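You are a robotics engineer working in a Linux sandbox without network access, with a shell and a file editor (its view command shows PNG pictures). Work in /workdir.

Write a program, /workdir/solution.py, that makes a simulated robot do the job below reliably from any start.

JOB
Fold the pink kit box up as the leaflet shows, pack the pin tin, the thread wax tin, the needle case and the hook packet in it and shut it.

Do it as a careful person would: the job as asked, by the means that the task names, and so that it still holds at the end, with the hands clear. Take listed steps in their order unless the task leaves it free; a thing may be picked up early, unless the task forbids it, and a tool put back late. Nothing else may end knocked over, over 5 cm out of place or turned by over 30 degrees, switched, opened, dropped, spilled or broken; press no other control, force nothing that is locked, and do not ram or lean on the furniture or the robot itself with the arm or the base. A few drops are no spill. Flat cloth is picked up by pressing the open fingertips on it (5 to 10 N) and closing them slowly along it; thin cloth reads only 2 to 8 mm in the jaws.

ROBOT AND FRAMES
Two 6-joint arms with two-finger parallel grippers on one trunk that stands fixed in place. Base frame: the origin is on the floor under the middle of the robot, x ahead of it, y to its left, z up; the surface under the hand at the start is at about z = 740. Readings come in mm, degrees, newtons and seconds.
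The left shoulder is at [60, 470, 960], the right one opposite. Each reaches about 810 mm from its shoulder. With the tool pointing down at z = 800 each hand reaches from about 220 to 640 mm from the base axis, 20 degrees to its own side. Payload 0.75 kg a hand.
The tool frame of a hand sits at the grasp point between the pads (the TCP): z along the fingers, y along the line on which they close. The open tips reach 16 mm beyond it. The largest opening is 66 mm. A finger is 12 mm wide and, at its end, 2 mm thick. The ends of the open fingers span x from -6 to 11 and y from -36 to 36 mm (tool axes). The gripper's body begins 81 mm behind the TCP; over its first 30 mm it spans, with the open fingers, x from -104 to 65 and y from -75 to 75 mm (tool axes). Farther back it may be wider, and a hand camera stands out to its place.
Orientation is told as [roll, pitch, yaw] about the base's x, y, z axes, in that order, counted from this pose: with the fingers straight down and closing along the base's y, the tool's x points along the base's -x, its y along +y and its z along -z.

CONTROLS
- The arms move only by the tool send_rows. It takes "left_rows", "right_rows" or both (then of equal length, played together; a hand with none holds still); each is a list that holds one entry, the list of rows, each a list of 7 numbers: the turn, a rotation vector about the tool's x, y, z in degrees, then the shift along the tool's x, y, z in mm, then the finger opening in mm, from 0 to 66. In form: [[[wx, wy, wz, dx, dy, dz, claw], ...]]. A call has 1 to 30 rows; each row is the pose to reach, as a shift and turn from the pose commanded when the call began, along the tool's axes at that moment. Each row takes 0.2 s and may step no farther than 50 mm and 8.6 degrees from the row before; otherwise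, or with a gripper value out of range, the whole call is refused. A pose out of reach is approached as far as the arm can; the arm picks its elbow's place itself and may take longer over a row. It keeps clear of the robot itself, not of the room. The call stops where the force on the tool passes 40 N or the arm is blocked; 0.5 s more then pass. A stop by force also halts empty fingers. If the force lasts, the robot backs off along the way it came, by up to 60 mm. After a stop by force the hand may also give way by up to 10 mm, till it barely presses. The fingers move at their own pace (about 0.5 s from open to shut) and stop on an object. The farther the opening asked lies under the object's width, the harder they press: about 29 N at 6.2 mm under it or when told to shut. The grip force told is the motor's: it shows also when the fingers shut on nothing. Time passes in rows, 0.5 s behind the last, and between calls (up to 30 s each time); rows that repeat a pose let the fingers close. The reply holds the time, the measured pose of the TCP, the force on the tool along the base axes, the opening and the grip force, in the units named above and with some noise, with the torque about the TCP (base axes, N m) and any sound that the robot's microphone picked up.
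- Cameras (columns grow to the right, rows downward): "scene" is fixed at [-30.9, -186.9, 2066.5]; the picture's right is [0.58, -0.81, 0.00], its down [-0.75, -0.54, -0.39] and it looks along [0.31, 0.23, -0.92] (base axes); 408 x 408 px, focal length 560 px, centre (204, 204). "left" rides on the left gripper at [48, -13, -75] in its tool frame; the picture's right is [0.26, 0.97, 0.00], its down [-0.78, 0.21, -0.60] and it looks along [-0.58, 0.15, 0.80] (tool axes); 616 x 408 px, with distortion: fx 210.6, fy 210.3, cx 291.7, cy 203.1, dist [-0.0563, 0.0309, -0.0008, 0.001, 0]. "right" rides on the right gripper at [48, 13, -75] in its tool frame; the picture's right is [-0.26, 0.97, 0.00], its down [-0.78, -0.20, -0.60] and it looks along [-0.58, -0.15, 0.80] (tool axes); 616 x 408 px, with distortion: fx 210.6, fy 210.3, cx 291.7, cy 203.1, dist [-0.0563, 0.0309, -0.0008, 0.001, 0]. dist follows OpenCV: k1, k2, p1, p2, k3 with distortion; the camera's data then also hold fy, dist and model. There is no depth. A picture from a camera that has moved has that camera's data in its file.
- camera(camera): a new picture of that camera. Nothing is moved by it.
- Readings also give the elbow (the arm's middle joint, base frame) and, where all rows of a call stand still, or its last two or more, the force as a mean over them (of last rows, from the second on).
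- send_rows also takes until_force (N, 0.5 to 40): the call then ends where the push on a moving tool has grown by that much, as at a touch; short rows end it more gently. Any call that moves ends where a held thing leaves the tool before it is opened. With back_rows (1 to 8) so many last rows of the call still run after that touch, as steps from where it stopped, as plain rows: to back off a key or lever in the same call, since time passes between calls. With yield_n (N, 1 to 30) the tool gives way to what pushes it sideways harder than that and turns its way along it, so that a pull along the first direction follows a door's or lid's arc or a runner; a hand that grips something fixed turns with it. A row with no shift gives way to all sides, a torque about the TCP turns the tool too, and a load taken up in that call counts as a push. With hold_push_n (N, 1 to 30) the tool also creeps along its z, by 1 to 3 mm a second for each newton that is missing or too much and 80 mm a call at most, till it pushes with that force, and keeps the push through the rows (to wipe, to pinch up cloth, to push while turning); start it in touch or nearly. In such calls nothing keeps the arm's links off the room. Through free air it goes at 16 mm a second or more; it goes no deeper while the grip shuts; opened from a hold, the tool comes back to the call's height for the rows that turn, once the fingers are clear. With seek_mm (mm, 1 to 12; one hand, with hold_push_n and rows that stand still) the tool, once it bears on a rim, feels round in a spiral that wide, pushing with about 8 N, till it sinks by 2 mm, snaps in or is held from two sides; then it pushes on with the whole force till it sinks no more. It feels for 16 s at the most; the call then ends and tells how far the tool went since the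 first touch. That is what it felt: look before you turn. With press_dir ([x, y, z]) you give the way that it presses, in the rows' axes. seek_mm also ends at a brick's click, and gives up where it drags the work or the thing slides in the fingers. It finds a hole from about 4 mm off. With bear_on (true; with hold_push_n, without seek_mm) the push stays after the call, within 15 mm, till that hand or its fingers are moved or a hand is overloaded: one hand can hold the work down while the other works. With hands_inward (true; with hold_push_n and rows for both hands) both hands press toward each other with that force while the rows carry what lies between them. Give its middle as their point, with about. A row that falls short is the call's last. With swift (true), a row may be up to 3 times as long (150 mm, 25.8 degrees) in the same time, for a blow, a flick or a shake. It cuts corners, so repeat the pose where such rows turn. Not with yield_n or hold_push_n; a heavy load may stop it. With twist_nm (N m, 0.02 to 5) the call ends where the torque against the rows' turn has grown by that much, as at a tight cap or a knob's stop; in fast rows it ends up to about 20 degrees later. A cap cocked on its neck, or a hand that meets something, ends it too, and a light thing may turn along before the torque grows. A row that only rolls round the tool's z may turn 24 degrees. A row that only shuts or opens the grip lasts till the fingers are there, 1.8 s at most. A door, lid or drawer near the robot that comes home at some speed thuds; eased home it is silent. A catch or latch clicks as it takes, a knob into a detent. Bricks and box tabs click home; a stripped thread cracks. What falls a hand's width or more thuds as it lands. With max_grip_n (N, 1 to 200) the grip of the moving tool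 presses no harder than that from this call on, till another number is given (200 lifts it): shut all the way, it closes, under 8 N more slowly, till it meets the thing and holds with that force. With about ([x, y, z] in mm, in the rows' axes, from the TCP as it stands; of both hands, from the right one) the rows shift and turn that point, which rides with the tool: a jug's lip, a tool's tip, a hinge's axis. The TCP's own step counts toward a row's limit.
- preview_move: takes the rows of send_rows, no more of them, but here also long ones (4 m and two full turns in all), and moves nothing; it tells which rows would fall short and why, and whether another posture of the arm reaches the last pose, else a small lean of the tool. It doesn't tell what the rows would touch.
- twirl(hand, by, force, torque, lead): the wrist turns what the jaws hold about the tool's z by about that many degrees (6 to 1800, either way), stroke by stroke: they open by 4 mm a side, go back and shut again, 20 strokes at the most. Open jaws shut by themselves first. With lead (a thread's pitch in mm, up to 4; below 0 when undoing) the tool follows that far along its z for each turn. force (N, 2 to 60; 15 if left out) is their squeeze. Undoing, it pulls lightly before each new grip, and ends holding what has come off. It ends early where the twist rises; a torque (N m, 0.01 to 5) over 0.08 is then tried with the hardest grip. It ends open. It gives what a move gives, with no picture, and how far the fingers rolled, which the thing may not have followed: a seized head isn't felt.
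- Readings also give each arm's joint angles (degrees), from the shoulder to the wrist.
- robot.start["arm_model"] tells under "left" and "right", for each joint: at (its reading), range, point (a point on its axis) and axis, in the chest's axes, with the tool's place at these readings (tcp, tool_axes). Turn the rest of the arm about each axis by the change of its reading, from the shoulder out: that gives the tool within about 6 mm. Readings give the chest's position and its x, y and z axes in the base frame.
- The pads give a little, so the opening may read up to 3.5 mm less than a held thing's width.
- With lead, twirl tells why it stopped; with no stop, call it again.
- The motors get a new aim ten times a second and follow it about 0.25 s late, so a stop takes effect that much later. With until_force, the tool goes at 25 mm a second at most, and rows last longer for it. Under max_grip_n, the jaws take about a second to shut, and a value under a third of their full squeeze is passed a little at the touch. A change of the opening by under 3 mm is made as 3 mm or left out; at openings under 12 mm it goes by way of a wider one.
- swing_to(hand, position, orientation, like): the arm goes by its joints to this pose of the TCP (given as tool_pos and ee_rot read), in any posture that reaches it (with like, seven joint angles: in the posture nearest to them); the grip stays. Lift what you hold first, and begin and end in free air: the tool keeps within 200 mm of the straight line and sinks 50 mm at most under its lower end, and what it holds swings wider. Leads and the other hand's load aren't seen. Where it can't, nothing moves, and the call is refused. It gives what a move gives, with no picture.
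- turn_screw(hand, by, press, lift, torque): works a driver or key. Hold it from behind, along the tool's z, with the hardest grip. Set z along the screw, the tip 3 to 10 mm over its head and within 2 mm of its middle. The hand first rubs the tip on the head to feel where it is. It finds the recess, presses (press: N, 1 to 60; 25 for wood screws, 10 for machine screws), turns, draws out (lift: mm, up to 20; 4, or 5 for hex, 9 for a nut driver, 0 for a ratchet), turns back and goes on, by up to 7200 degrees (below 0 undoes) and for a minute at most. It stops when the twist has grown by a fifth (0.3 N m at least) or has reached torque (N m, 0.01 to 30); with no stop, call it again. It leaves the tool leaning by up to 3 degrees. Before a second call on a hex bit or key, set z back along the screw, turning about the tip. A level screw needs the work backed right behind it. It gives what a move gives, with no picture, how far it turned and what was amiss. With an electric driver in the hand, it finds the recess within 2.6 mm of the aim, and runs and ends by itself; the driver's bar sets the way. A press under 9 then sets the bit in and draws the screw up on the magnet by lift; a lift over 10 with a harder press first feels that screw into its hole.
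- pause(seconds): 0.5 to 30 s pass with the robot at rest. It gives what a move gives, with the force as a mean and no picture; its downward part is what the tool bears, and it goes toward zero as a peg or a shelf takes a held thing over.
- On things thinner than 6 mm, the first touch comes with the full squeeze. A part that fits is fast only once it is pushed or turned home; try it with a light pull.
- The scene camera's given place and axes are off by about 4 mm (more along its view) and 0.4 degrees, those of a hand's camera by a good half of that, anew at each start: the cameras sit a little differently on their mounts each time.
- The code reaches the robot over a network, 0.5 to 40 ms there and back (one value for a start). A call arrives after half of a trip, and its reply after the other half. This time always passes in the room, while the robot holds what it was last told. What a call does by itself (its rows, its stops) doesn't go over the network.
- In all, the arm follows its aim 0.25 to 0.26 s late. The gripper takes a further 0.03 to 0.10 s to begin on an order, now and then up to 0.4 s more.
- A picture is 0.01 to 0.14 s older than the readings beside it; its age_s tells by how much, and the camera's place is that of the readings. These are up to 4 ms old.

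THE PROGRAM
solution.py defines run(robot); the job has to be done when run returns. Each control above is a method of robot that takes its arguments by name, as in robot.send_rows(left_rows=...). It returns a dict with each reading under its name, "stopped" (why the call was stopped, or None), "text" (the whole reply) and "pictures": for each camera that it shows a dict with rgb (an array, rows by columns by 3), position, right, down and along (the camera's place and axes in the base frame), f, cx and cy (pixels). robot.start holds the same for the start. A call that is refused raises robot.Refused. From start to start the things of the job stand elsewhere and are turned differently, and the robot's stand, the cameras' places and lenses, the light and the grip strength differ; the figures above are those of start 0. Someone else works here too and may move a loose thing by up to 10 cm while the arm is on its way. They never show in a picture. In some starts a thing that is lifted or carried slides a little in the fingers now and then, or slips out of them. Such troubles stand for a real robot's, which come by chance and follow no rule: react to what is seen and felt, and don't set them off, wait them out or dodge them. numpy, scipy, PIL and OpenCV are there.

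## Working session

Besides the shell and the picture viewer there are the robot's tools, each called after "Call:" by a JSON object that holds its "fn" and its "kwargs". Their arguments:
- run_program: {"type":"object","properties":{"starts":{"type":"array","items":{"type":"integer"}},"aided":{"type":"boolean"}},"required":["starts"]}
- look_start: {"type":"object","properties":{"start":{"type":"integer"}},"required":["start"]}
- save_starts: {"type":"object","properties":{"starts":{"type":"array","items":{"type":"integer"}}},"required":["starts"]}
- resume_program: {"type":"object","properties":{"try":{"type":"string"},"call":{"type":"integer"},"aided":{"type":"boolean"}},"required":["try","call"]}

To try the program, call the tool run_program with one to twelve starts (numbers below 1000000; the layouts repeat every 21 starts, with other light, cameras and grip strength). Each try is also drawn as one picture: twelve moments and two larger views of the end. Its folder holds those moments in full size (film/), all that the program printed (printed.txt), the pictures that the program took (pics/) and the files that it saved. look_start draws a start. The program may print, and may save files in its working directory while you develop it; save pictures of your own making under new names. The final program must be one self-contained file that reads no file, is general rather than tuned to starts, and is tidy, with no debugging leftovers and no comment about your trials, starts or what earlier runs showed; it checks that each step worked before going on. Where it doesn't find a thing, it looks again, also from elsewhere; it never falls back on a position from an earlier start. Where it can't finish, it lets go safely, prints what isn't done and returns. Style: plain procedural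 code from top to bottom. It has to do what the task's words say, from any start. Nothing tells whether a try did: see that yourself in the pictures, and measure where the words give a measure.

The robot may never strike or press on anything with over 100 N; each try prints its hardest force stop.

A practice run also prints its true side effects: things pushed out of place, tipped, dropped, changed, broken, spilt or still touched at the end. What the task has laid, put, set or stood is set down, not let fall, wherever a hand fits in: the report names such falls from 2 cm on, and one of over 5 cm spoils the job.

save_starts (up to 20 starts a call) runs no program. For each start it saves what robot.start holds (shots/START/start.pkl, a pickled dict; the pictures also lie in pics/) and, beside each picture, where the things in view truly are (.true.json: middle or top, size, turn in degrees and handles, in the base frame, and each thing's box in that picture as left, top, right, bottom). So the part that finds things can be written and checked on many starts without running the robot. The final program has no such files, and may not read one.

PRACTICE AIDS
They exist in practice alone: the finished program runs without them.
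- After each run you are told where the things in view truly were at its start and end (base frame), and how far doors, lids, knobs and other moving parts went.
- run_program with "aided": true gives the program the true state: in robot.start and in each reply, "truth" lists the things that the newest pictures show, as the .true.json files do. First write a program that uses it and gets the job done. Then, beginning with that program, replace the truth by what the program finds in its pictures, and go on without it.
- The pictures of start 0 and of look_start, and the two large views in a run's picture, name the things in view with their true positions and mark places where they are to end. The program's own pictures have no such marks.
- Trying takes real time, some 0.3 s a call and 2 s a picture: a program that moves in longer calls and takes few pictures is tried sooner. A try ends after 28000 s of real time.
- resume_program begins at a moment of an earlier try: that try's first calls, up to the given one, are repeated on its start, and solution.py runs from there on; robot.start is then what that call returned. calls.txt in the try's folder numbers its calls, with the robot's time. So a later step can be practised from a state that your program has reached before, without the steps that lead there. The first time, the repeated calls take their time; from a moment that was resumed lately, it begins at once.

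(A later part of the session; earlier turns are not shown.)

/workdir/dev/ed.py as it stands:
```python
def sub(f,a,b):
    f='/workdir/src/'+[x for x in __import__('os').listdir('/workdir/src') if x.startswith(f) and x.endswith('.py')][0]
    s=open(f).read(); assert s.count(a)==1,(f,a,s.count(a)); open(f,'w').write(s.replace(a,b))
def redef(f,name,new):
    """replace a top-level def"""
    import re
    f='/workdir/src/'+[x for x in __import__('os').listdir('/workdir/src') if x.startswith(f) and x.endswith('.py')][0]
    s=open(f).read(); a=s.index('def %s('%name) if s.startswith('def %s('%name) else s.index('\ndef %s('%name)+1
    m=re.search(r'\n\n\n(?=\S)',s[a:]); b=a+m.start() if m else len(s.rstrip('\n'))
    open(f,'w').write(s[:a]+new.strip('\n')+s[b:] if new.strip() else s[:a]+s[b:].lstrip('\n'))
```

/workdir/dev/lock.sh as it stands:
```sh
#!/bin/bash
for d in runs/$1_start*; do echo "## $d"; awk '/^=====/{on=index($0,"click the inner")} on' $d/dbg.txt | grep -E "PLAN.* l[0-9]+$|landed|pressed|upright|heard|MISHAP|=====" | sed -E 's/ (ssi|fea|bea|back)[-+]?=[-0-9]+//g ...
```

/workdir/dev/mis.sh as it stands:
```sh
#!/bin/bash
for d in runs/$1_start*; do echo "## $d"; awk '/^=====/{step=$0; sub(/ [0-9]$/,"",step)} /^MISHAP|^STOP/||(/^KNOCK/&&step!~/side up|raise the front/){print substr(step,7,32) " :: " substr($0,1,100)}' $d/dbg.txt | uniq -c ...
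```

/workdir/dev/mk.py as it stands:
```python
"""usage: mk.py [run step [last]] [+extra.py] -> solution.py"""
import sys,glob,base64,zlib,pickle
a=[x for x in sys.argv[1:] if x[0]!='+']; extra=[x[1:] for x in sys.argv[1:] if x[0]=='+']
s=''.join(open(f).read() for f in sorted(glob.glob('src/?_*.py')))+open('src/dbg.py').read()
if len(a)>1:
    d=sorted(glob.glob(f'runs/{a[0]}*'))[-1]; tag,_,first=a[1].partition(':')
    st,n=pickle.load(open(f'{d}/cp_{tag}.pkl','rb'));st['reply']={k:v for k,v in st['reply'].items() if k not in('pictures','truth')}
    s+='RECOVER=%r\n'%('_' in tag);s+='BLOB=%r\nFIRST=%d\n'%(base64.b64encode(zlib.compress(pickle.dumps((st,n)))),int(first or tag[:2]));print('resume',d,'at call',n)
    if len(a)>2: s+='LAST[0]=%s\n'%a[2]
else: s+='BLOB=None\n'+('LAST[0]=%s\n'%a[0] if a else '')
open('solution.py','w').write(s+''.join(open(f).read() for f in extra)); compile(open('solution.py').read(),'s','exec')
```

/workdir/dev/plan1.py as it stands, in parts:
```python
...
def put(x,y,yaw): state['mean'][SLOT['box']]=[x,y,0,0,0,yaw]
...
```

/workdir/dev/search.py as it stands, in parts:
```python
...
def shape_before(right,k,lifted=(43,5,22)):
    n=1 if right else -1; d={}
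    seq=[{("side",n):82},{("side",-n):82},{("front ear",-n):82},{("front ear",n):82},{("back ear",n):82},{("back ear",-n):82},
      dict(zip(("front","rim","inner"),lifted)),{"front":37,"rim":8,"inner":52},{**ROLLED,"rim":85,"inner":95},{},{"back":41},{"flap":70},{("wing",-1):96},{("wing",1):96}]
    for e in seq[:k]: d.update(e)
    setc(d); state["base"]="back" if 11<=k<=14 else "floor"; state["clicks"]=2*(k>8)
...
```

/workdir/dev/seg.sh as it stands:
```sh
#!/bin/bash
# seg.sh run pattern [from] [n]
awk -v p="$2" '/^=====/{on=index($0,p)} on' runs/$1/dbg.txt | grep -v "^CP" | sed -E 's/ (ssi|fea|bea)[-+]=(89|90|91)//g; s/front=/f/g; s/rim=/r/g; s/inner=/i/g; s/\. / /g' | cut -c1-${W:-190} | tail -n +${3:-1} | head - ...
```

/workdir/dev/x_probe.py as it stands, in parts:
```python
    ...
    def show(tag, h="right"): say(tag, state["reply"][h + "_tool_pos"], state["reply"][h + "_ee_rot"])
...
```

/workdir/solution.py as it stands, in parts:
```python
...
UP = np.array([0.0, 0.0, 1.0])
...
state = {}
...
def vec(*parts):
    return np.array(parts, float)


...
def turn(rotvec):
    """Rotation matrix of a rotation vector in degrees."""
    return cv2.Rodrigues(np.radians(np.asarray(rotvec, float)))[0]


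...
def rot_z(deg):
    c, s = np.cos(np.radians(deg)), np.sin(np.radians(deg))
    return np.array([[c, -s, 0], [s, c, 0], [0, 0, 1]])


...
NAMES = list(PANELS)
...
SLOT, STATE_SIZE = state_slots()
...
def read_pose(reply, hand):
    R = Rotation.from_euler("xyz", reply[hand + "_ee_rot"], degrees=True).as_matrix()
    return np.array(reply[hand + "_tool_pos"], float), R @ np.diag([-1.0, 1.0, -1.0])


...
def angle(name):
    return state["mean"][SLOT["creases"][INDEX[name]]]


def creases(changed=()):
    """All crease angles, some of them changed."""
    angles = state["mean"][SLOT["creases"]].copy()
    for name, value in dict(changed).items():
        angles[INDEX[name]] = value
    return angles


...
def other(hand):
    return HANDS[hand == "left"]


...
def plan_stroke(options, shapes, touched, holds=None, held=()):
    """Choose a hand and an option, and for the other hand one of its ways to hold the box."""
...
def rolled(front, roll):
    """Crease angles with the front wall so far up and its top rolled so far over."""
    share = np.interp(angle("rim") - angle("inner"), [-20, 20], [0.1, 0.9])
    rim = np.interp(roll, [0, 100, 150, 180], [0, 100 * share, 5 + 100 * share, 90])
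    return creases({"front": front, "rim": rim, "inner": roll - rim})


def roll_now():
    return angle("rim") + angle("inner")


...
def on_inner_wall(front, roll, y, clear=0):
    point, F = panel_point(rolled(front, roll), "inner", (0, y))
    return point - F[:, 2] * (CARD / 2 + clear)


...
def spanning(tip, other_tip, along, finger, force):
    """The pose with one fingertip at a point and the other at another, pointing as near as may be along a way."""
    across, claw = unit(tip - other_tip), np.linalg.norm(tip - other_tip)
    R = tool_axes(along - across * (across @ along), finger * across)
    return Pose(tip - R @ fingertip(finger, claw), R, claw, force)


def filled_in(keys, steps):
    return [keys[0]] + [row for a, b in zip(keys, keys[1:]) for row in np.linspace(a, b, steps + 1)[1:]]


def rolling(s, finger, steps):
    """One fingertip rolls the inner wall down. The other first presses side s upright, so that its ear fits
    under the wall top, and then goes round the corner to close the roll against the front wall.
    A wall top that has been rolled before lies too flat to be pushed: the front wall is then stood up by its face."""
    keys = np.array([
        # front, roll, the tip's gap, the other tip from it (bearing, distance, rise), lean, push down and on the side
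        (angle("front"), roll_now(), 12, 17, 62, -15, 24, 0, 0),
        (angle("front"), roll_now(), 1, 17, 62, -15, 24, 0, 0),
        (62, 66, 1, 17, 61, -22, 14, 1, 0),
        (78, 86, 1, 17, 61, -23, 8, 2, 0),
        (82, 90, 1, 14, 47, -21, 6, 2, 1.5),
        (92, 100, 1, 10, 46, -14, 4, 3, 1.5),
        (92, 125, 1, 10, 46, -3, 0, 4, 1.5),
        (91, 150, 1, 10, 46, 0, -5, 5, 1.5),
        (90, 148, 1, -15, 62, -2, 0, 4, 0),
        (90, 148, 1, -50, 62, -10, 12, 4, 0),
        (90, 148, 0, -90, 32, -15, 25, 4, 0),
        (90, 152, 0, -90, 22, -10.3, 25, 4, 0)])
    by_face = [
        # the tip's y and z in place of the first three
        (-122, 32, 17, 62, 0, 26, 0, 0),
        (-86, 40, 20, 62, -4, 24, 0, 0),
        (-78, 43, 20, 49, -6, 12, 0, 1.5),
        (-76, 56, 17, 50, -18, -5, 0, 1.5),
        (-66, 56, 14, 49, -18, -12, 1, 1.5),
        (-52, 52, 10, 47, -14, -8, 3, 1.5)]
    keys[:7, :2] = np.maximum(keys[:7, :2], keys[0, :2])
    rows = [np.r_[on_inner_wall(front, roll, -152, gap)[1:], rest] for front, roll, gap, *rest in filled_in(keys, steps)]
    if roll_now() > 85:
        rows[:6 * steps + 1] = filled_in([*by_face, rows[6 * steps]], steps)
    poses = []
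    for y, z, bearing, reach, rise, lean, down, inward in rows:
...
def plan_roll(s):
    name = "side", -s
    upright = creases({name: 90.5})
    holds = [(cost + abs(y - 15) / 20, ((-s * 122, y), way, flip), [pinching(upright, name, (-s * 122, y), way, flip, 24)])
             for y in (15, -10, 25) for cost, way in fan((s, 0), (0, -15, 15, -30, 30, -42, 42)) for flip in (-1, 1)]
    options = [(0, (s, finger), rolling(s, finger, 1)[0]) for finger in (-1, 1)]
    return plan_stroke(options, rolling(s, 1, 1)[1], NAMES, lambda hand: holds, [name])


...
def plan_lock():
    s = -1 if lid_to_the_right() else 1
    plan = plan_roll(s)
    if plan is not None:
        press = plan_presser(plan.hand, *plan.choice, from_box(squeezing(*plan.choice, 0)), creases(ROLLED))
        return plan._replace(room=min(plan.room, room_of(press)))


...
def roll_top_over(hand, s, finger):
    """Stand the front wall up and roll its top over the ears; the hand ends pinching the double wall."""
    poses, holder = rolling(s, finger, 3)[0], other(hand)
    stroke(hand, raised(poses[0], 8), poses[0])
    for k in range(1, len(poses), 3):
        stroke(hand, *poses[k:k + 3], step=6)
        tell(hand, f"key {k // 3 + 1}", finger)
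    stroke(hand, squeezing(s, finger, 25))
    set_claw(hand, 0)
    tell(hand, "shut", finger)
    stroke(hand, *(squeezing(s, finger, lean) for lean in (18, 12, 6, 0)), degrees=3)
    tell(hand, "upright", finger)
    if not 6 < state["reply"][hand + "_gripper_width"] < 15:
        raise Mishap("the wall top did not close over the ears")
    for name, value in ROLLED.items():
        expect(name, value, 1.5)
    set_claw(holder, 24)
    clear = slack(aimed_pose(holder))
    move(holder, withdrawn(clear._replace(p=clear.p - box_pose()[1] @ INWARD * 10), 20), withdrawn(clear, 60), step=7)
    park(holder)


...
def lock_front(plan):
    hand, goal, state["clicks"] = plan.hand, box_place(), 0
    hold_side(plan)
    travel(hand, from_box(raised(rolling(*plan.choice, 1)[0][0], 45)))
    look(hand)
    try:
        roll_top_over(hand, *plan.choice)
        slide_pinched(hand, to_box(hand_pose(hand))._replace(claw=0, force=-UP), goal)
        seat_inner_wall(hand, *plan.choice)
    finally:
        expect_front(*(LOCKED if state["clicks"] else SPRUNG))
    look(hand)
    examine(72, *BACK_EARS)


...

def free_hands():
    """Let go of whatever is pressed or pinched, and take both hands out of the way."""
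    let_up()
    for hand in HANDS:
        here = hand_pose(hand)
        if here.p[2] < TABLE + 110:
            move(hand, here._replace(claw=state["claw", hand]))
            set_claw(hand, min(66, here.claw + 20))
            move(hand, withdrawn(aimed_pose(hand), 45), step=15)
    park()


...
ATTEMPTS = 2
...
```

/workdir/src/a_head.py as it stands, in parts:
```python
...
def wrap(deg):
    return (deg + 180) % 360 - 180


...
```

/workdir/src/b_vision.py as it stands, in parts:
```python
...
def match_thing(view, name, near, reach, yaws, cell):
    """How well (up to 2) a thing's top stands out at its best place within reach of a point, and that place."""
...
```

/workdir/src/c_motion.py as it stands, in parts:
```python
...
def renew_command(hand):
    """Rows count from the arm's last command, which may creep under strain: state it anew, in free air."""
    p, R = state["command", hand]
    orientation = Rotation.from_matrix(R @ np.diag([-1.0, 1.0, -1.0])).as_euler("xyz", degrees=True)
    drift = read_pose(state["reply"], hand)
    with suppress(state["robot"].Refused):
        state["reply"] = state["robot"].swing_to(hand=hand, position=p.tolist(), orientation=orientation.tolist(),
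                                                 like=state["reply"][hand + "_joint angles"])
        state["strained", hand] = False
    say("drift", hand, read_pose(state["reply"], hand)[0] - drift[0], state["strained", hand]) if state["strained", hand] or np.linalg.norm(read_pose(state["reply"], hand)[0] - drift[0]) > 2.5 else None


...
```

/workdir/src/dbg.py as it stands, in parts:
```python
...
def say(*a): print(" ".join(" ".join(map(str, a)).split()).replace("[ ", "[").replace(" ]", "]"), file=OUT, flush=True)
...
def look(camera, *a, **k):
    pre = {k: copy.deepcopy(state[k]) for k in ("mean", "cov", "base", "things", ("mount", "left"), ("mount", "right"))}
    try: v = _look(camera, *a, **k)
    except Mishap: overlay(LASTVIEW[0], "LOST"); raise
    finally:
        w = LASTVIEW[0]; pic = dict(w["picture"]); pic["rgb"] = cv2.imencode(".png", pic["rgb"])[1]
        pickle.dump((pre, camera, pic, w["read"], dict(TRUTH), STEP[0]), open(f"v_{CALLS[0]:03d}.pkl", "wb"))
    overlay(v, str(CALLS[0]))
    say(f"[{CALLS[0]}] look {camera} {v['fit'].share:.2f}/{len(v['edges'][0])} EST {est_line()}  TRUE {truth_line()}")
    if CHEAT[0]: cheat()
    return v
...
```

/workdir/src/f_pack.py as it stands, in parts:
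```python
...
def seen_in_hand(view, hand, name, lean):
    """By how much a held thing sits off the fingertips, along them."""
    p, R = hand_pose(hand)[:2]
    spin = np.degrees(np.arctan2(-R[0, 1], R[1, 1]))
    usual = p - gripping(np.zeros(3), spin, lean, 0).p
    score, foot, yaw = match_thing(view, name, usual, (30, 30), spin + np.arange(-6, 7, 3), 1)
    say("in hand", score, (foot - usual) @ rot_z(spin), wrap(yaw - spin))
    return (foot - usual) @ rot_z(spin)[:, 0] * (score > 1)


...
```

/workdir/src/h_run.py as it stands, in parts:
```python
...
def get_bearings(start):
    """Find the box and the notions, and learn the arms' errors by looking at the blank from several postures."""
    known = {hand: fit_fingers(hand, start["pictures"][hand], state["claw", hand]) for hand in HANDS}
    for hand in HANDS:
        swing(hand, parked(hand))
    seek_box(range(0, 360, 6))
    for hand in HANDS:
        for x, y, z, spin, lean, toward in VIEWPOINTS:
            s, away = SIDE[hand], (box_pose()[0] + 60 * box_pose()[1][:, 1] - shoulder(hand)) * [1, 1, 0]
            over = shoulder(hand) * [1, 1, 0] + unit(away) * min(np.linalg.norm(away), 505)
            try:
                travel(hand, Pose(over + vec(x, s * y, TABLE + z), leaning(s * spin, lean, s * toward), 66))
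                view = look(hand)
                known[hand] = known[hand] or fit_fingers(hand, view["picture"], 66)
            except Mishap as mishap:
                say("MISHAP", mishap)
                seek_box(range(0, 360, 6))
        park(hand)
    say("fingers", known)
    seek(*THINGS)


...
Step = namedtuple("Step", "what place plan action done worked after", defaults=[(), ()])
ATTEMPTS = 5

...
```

```bash
cd /workdir && cat > /tmp/e5.py <<'EOF'
exec(open('/workdir/dev/ed.py').read())
redef('e_','filled_in','''
def filled_in(keys, steps):
    return [keys[0]] + [row for a, b in zip(keys, keys[1:]) for row in np.linspace(a, b, steps + 1)[1:]]


def at_corner(s, finger, y, z, bearing, reach, rise, lean, down, inward):
    """One fingertip on the front wall or its top, the other at a bearing from it, toward side s."""
    tip = vec(s * 52, y, z)
    return spanning(tip, tip + (rot_z(bearing) @ vec(reach, 0, rise)) * [s, 1, 1], turn([lean, 0, 0]) @ -UP,
                    finger, vec(-s * inward, 0, -down))


def rolling_again(s, finger, steps):
    """A wall top that has been rolled before lies too flat to be pushed. One fingertip stands the front wall up
    by its face; the other presses side s upright and then goes over the corner to roll the inner wall down."""
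    keys = [(-122, 32, 17, 62, 0, 26, 0, 0),
            (-86, 40, 20, 62, -4, 24, 0, 0),
            (-77, 42, 20, 49, -6, 20, 0, 1.5),
            (-76, 42, 22, 60, 0, 15, 0, 0),
            (-76, 42, 24, 58, 24, 5, 0, 0),
            (-75, 42, 55, 54, 24, -10, 0, 0),
            (-75, 42, 90, 44, 16, -20, 0, 0),
            (-73, 42, 90, 34, -2, 0, 2, 0),
            (-75, 42, 90, 28, -10, 18, 4, 0),
            (-78, 41, 90, 22, -10.3, 25, 4, 0)]
    return [at_corner(s, -finger, *row) for row in filled_in(keys, steps)]
''')
redef('e_','rolling','''
def rolling(s, finger, steps):
    """One fingertip rolls the inner wall down. The other first presses side s upright, so that its ear fits
    under the wall top, and then goes round the corner to close the roll against the front wall."""
    if roll_now() > 85:
        return rolling_again(s, finger, steps)
    keys = np.array([
        # front, roll, the tip's gap, the other tip from it (bearing, distance, rise), lean, push down and on the side
        (angle("front"), roll_now(), 12, 17, 62, -15, 24, 0, 0),
        (angle("front"), roll_now(), 1, 17, 62, -15, 24, 0, 0),
        (62, 66, 1, 17, 61, -22, 14, 1, 0),
        (78, 86, 1, 17, 61, -23, 8, 2, 0),
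        (82, 90, 1, 14, 47, -21, 6, 2, 1.5),
        (92, 100, 1, 10, 46, -14, 4, 3, 1.5),
        (92, 125, 1, 10, 46, -3, 0, 4, 1.5),
        (91, 150, 1, 10, 46, 0, -5, 5, 1.5),
        (90, 148, 1, -15, 62, -2, 0, 4, 0),
        (90, 148, 1, -50, 62, -10, 12, 4, 0),
        (90, 148, 0, -90, 32, -15, 25, 4, 0),
        (90, 152, 0, -90, 22, -10.3, 25, 4, 0)])
    keys[:7, :2] = np.maximum(keys[:7, :2], keys[0, :2])
    return [at_corner(s, finger, *on_inner_wall(front, roll, -152, gap)[1:], *rest)
            for front, roll, gap, *rest in filled_in(keys, steps)]
''')
sub('e_','''    options = [(0, (s, finger), rolling(s, finger, 1)[0]) for finger in (-1, 1)]
    return plan_stroke(options, rolling(s, 1, 1)[1], NAMES, lambda hand: holds, [name])''','''    options = [(0, (s, finger), rolling(s, finger, 1)) for finger in (-1, 1)]
    shapes = [creases(), creases(), rolled(62, 66), rolled(78, 86), rolled(82, 90), rolled(92, 100), rolled(92, 125)]
    return plan_stroke(options, shapes + [rolled(90, 150)] * 5, NAMES, lambda hand: holds, [name])''')
sub('e_','poses, holder = rolling(s, finger, 3)[0], other(hand)','poses, holder = rolling(s, finger, 3), other(hand)')
sub('e_','rolling(*plan.choice, 1)[0][0], 45','rolling(*plan.choice, 1)[0], 45')
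sub('h_','''    try:
        free_hands()
    except (Mishap, robot.Refused) as trouble:
        print(f"The hands could not be cleared: {trouble}.")''','''    for _ in range(ATTEMPTS):
        with suppress(Mishap, robot.Refused):
            return free_hands()
    print("The hands could not be cleared.")''')
EOF
python3 /tmp/e5.py; cat > /tmp/g3.py <<'EOF'
exec(open('/workdir/dev/search.py').read())
for right,pl in ((False,(388,-119,-26)),(True,(397,45,203))):
    put(*pl); shape_before(right,8); print(show(plan_lock()))
    state['mean'][SLOT['creases']]=creases({'front':52,'rim':31,'inner':79}); print(show(plan_lock()))
EOF
python3 /tmp/g3.py; python3 dev/mk.py 068_start16 08_1 9; sed -i 's/^ATTEMPTS = 5/ATTEMPTS = 2/' solution.py
```

```text
22/11 r (1, 1) hold ((-122, 25), array([ 0.97, -0.26]), -1)
19/11 r (1, 1) hold ((-122, 15), array([ 0.87, -0.5 ]), -1)
16/11 l (-1, -1) hold ((122, 15), array([-1.,  0.]), 1)
7/7 l (-1, -1) hold ((122, 25), array([-1.,  0.]), 1)
resume runs/068_start16 at call 233
```

Call:
{"fn": "resume_program", "kwargs": {"try": "068_start16", "call": 233, "aided": true}}

```text
start 16: the program ran to its end; ended at 632 s after 74 calls; force stops 0; side effects: none; picture: runs/075_start16/film.png
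truly, at the start (base frame, mm): pink kit box middle [392.0, -114.0, 741.0], turned 10.0 degrees; pin tin middle [516.0, 343.0, 757.0], turned -76.0 degrees; pink kit box inside top [392.0, -112.0, 743.0], turned 10.0 degrees; thread wax tin middle [536.0, 265.0, 757.0], turned -76.0 degrees; needle case middle [453.0, 285.0, 757.0], turned -72.0 degrees; hook packet middle [383.0, 267.0, 757.0], turned -81.0 degrees; pink kit box back wall middle [376.0, -19.0, 741.0], turned to -0.0 degrees (shut 90.0, open 0.0); pink kit box lid middle [360.0, 70.0, 741.0], turned to 0.0 degrees (shut 90.0, open 0.0); pink kit box left back ear middle [257.0, -41.0, 741.0], turned to 0.0 degrees (shut 90.0, open 0.0); pink kit box left lid wing middle [251.0, 54.0, 741.0], turned to 0.0 degrees (shut 90.0, open 0.0); pink kit box right back ear middle [495.0, 1.0, 741.0], turned to 0.0 degrees (shut 90.0, open 0.0); pink kit box left side middle [274.0, -134.0, 741.0], turned to 0.0 degrees (shut 90.0, open 0.0); pink kit box right lid wing middle [468.0, 92.0, 741.0], turned to 0.0 degrees (shut 90.0, open 0.0); pink kit box lid flap middle [345.0, 155.0, 741.0], turned to 0.0 degrees (shut 90.0, open 0.0); notions board middle [458.0, 287.0, 744.0], turned -76.0 degrees; pink kit box right side middle [511.0, -93.0, 741.0], turned to 0.0 degrees (shut 90.0, open 0.0)
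truly, at the end (base frame, mm): pink kit box middle [383.0, -123.0, 742.0], turned -27.0 degrees; pin tin middle [516.0, 343.0, 757.0], turned -76.0 degrees; pink kit box inside top [384.0, -122.0, 743.0], turned -27.0 degrees; thread wax tin middle [536.0, 265.0, 757.0], turned -76.0 degrees; needle case middle [453.0, 285.0, 757.0], turned -72.0 degrees; hook packet middle [383.0, 267.0, 757.0], turned -81.0 degrees; pink kit box wall top middle [352.0, -184.0, 790.0], turned to 77.9 degrees (shut 90.0, open 0.0); pink kit box front wall middle [350.0, -187.0, 766.0], turned to 89.5 degrees (shut 90.0, open 0.0); pink kit box inner wall middle [353.0, -181.0, 767.0], turned to 101.0 degrees (shut 90.0, open 0.0); notions board middle [458.0, 287.0, 744.0], turned -76.0 degrees; pink kit box right side middle [469.0, -168.0, 766.0], turned to 88.8 degrees (shut 90.0, open 0.0); pink kit box left side middle [297.0, -79.0, 766.0], turned to 90.5 degrees (shut 90.0, open 0.0); pink kit box left lid wing middle [372.0, 95.0, 742.0], turned to 0.4 degrees (shut 90.0, open 0.0); pink kit box right back ear middle [477.0, -93.0, 766.0], turned to 86.9 degrees (shut 90.0, open 0.0); pink kit box left back ear middle [353.0, -30.0, 765.0], turned to 87.6 degrees (shut 90.0, open 0.0); pink kit box lid flap middle [508.0, 119.0, 742.0], turned to 0.1 degrees (shut 90.0, open 0.0)
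truly, parts that move: pink kit box back wall turns from 90 (shut) to 0 (open) degrees: -0 at the start, -0.7 to 2.1 on the way, -0 at the end; pink kit box lid turns from 90 (shut) to 0 (open) degrees: 0 at the start, -0.1 to 2 on the way, 0 at the end; pink kit box left back ear turns from 90 (shut) to 0 (open) degrees: 0 at the start, 0 to 87.9 on the way, 87.6 at the end; pink kit box left lid wing turns from 90 (shut) to 0 (open) degrees: 0 at the start, 0 to 0.4 on the way, 0.4 at the end; pink kit box right back ear turns from 90 (shut) to 0 (open) degrees: 0 at the start, 0 to 87.2 on the way, 86.9 at the end; pink kit box left side turns from 90 (shut) to 0 (open) degrees: 0 at the start, 0 to 91.5 on the way, 90.5 at the end; pink kit box right lid wing turns from 90 (shut) to 0 (open) degrees: 0 at the start, 0 to 0.4 on the way, 0.4 at the end; pink kit box lid flap turns from 90 (shut) to 0 (open) degrees: 0 at the start, 0 to 0.2 on the way, 0.1 at the end
STOP dev stop
```

```bash
cd /workdir && dev/mis.sh 075; W=135 dev/seg.sh 075_start16 "click the inner" 1 50 | grep -E "key|shut|upright" | sed -E 's/bea[-+]=[0-9]+//g' | head -12; dev/lock.sh 075
```

```text
## runs/075_start16
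 1 click the inner wall down :: STOP dev stop
[263] key 1 r tip[111.1 -66.5 32.4] err[0.1 -1.9 -1.4] F13 w63.9 g0.5 (384,-125,1,-25) f73 r31 i76  ssi+=82 fea+=86 
[264] key 2 r tip[99.4 -64.1 32.7] err[1.5 -3.6 -1.3] F12 w49.1 g0.2 (385,-124,2,-25,t1) f81 r31 i76  ssi+=92 
[265] key 3 r tip[106.6 -56.3 34.7] err[-1 -2.7 -5.7] F12 w60.4 g1.3 (385,-123,1,-25) f82 r31 i76  ssi+=83 fea+=88 
[266] key 4 r tip[106.3 -55.1 61.8] err[1.1 -2.8 -3.7] F12 w63.2 g0.2 (385,-123,1,-25) f80 r31 i76  ssi+=82 fea+=88 
[267] key 5 r tip[85.3 -32.3 62.3] err[2.1 -2 -3.1] F12 w60.4 g0.2 (386,-123,1,-24) f77 r31 i75  ssi+=82 fea+=87 
[268] key 6 r tip[51.3 -31.8 56.] err[-0.6 -1.3 -2.] F11 w47.9 g0.6 (387,-122,2,-24) f73 r31 i75  ssi+=82 fea+=86 
[269] key 7 r tip[51.4 -37.4 39.8] err[-0.5 0.9 -0.1] F11 w35.2 g0.5 (387,-122,1,-24) f82 r33 i93  ssi+=87 
[270] key 8 r tip[50.7 -46.2 27.8] err[-1.2 0.8 -3.5] F12 w29.6 g0.6 (386,-123,1,-25) f87 r40 i111  
[271] key 9 r tip[48.9 -54.9 25.7] err[-3 1.4 -4.2] F12 w23.6 g0.8 (385,-125,1,-26) f89 r42 i119  
[273] shut r tip[47.8 -58.3 32.] err[-4 -0.6 -5.] F14 w15.0 g32.8 (383,-127,2,-27) f90 r38 i126  ssi+=88 
[274] upright r tip[47.8 -64.8 27.1] err[-4.2 -0.4 -2.9] F17 w7.8 g33.1 (383,-127,1,-27) f91 r59 i120  
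[295] upright r tip[48.6 -66.5 22.] err[-1.1 -2.1 -6.7] F14 w9.2 g6.3 (383,-124,1,-27) f90 r79 i101  
## runs/075_start16
# 0|up r [47.8 -64.8 27.1] F17 w7.8 g33.1 f91 r59 i120|PLAN 11/9 l [-55 -69] l37|landed l [-53.9 -67.6 53.] F17 t1 f90 r59 i120|heard: click, click|pr l [-54.4 -66.9 50.4] F9 f90 r79 i101|up r [48.6 -66.5 22.] F14 w9.2 g6.3 f90 r79 i101|
```

```bash
cd /workdir && python3 - <<'EOF'
exec(open('/workdir/dev/ed.py').read())
sub('e_','''            (-77, 42, 20, 49, -6, 20, 0, 1.5),
            (-76, 42, 22, 60, 0, 15, 0, 0),
            (-76, 42, 24, 58, 24, 5, 0, 0),
            (-75, 42, 55, 54, 24, -10, 0, 0),
            (-75, 42, 90, 44, 16, -20, 0, 0),
            (-73, 42, 90, 34, -2, 0, 2, 0),
            (-75, 42, 90, 28, -10, 18, 4, 0),''','''            (-75, 42, 20, 49, -6, 20, 0, 1.5),
            (-74, 42, 22, 60, 0, 15, 0, 0),
            (-74, 42, 24, 58, 24, 5, 0, 0),
            (-73, 42, 55, 54, 24, -10, 0, 0),
            (-72, 42, 90, 42, 16, -20, 0, 0),
            (-71, 42, 90, 33, -2, 0, 2, 0),
            (-74, 42, 90, 27, -10, 18, 4, 0),''')
sub('c_','''    drift = read_pose(state["reply"], hand)
''','')
s=open('src/c_motion.py').read()
import re
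s=re.sub(r'    say\("drift".*\n','',s); open('src/c_motion.py','w').write(s)
EOF
cat > dev/final.py <<'EOF'
"""src/*.py without the logging calls -> solution.py (or the given path)"""
import ast,glob,sys,re,builtins
src=''.join(open(f).read() for f in sorted(glob.glob('/workdir/src/?_*.py')))
DEV={'say','tell','peek','checkpoint'}
isdev=lambda n:isinstance(n,ast.Expr) and isinstance(n.value,ast.Call) and getattr(n.value.func,'id','') in DEV
lines=src.split('\n'); byline={}
for n in ast.walk(ast.parse(src)):
    if isinstance(n,ast.stmt) and not hasattr(n,'body'): byline.setdefault(n.lineno,[]).append(n)
for no,ns in byline.items():
    if any(map(isdev,ns)):
        ns.sort(key=lambda n:n.col_offset); keep=[ast.get_source_segment(src,n) for n in ns if not isdev(n)]
        for k in range(no,max(n.end_lineno for n in ns)): lines[k]=None
        lines[no-1]='\n'.join(' '*ns[0].col_offset+k for k in keep) if keep else None
out='\n'.join(l for l in lines if l is not None)
tree=ast.parse(out)
names=[n for n in ast.walk(tree) if isinstance(n,ast.Name)]
loaded={n.id for n in names if isinstance(n.ctx,ast.Load)}
top=set()
for n in tree.body:
    if isinstance(n,(ast.FunctionDef,ast.ClassDef)): top.add(n.name)
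    elif isinstance(n,(ast.Import,ast.ImportFrom)): top|={(a.asname or a.name) for a in n.names}
    else: top|={m.id for m in ast.walk(n) if isinstance(m,ast.Name) and isinstance(m.ctx,ast.Store)}
print('unused top:',sorted(top-loaded-{'run'}))
for f in tree.body:
    if isinstance(f,ast.FunctionDef):
        L={n.id for n in ast.walk(f) if isinstance(n,ast.Name) and isinstance(n.ctx,ast.Load)}
        S={n.id for n in ast.walk(f) if isinstance(n,ast.Name) and isinstance(n.ctx,ast.Store)}|{n.arg for n in ast.walk(f) if isinstance(n,ast.arg)}|{n.name for n in ast.walk(f) if isinstance(n,(ast.ExceptHandler,ast.FunctionDef)) and n.name and n is not f}
        if S-L-{'_'}: print('unused in',f.name,S-L-{'_'})
        if L-S-top-set(dir(builtins)): print('UNDEFINED in',f.name,L-S-top-set(dir(builtins)))
print(len(out.split('\n')),'lines; over 130:',sum(len(l)>130 for l in out.split('\n')))
open(sys.argv[1] if len(sys.argv)>1 else '/workdir/solution.py','w').write(out)
EOF
python3 dev/final.py /tmp/final.py; grep -n "TRUTH\|truth\|dbg\|say(\|tell(" /tmp/final.py | head
```

```text
unused top: []
unused in plan_roll {'hand'}
unused in seen_in_hand {'yaw'}
unused in get_bearings {'mishap'}
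2242 lines; over 130: 12
```

```bash
cd /workdir && python3 - <<'EOF'
exec(open('/workdir/dev/ed.py').read())
sub('e_','lambda hand: holds','lambda _: holds')
sub('f_','''    score, foot, yaw = match_thing(view, name, usual, (30, 30), spin + np.arange(-6, 7, 3), 1)
    say("in hand", score, (foot - usual) @ rot_z(spin), wrap(yaw - spin))''','''    score, foot, _ = match_thing(view, name, usual, (30, 30), spin + np.arange(-6, 7, 3), 1)
    say("in hand", score, (foot - usual) @ rot_z(spin))''')
sub('h_','''            except Mishap as mishap:
                say("MISHAP", mishap)
                seek_box''','''            except Mishap:
                say("MISHAP in bearings")
                seek_box''')
EOF
python3 dev/final.py /tmp/final.py; python3 dev/mk.py; OMP_NUM_THREADS=1 timeout 550 python3 dev/mock.py 9 2>&1 | tail -3 | cut -c1-300
```

```text
unused top: []
2242 lines; over 130: 12
Stopped: the fingertips miss the wall's top. Not done: press the inner wall home; fold the back wall up; fold the lid's flap in; fold the lid's left wing in; fold the lid's right wing in; set the tray down; press the inner wall home; pack the pin tin; pack the thread wax tin; pack the needle case; p
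 [396] 574.0999999999984
```

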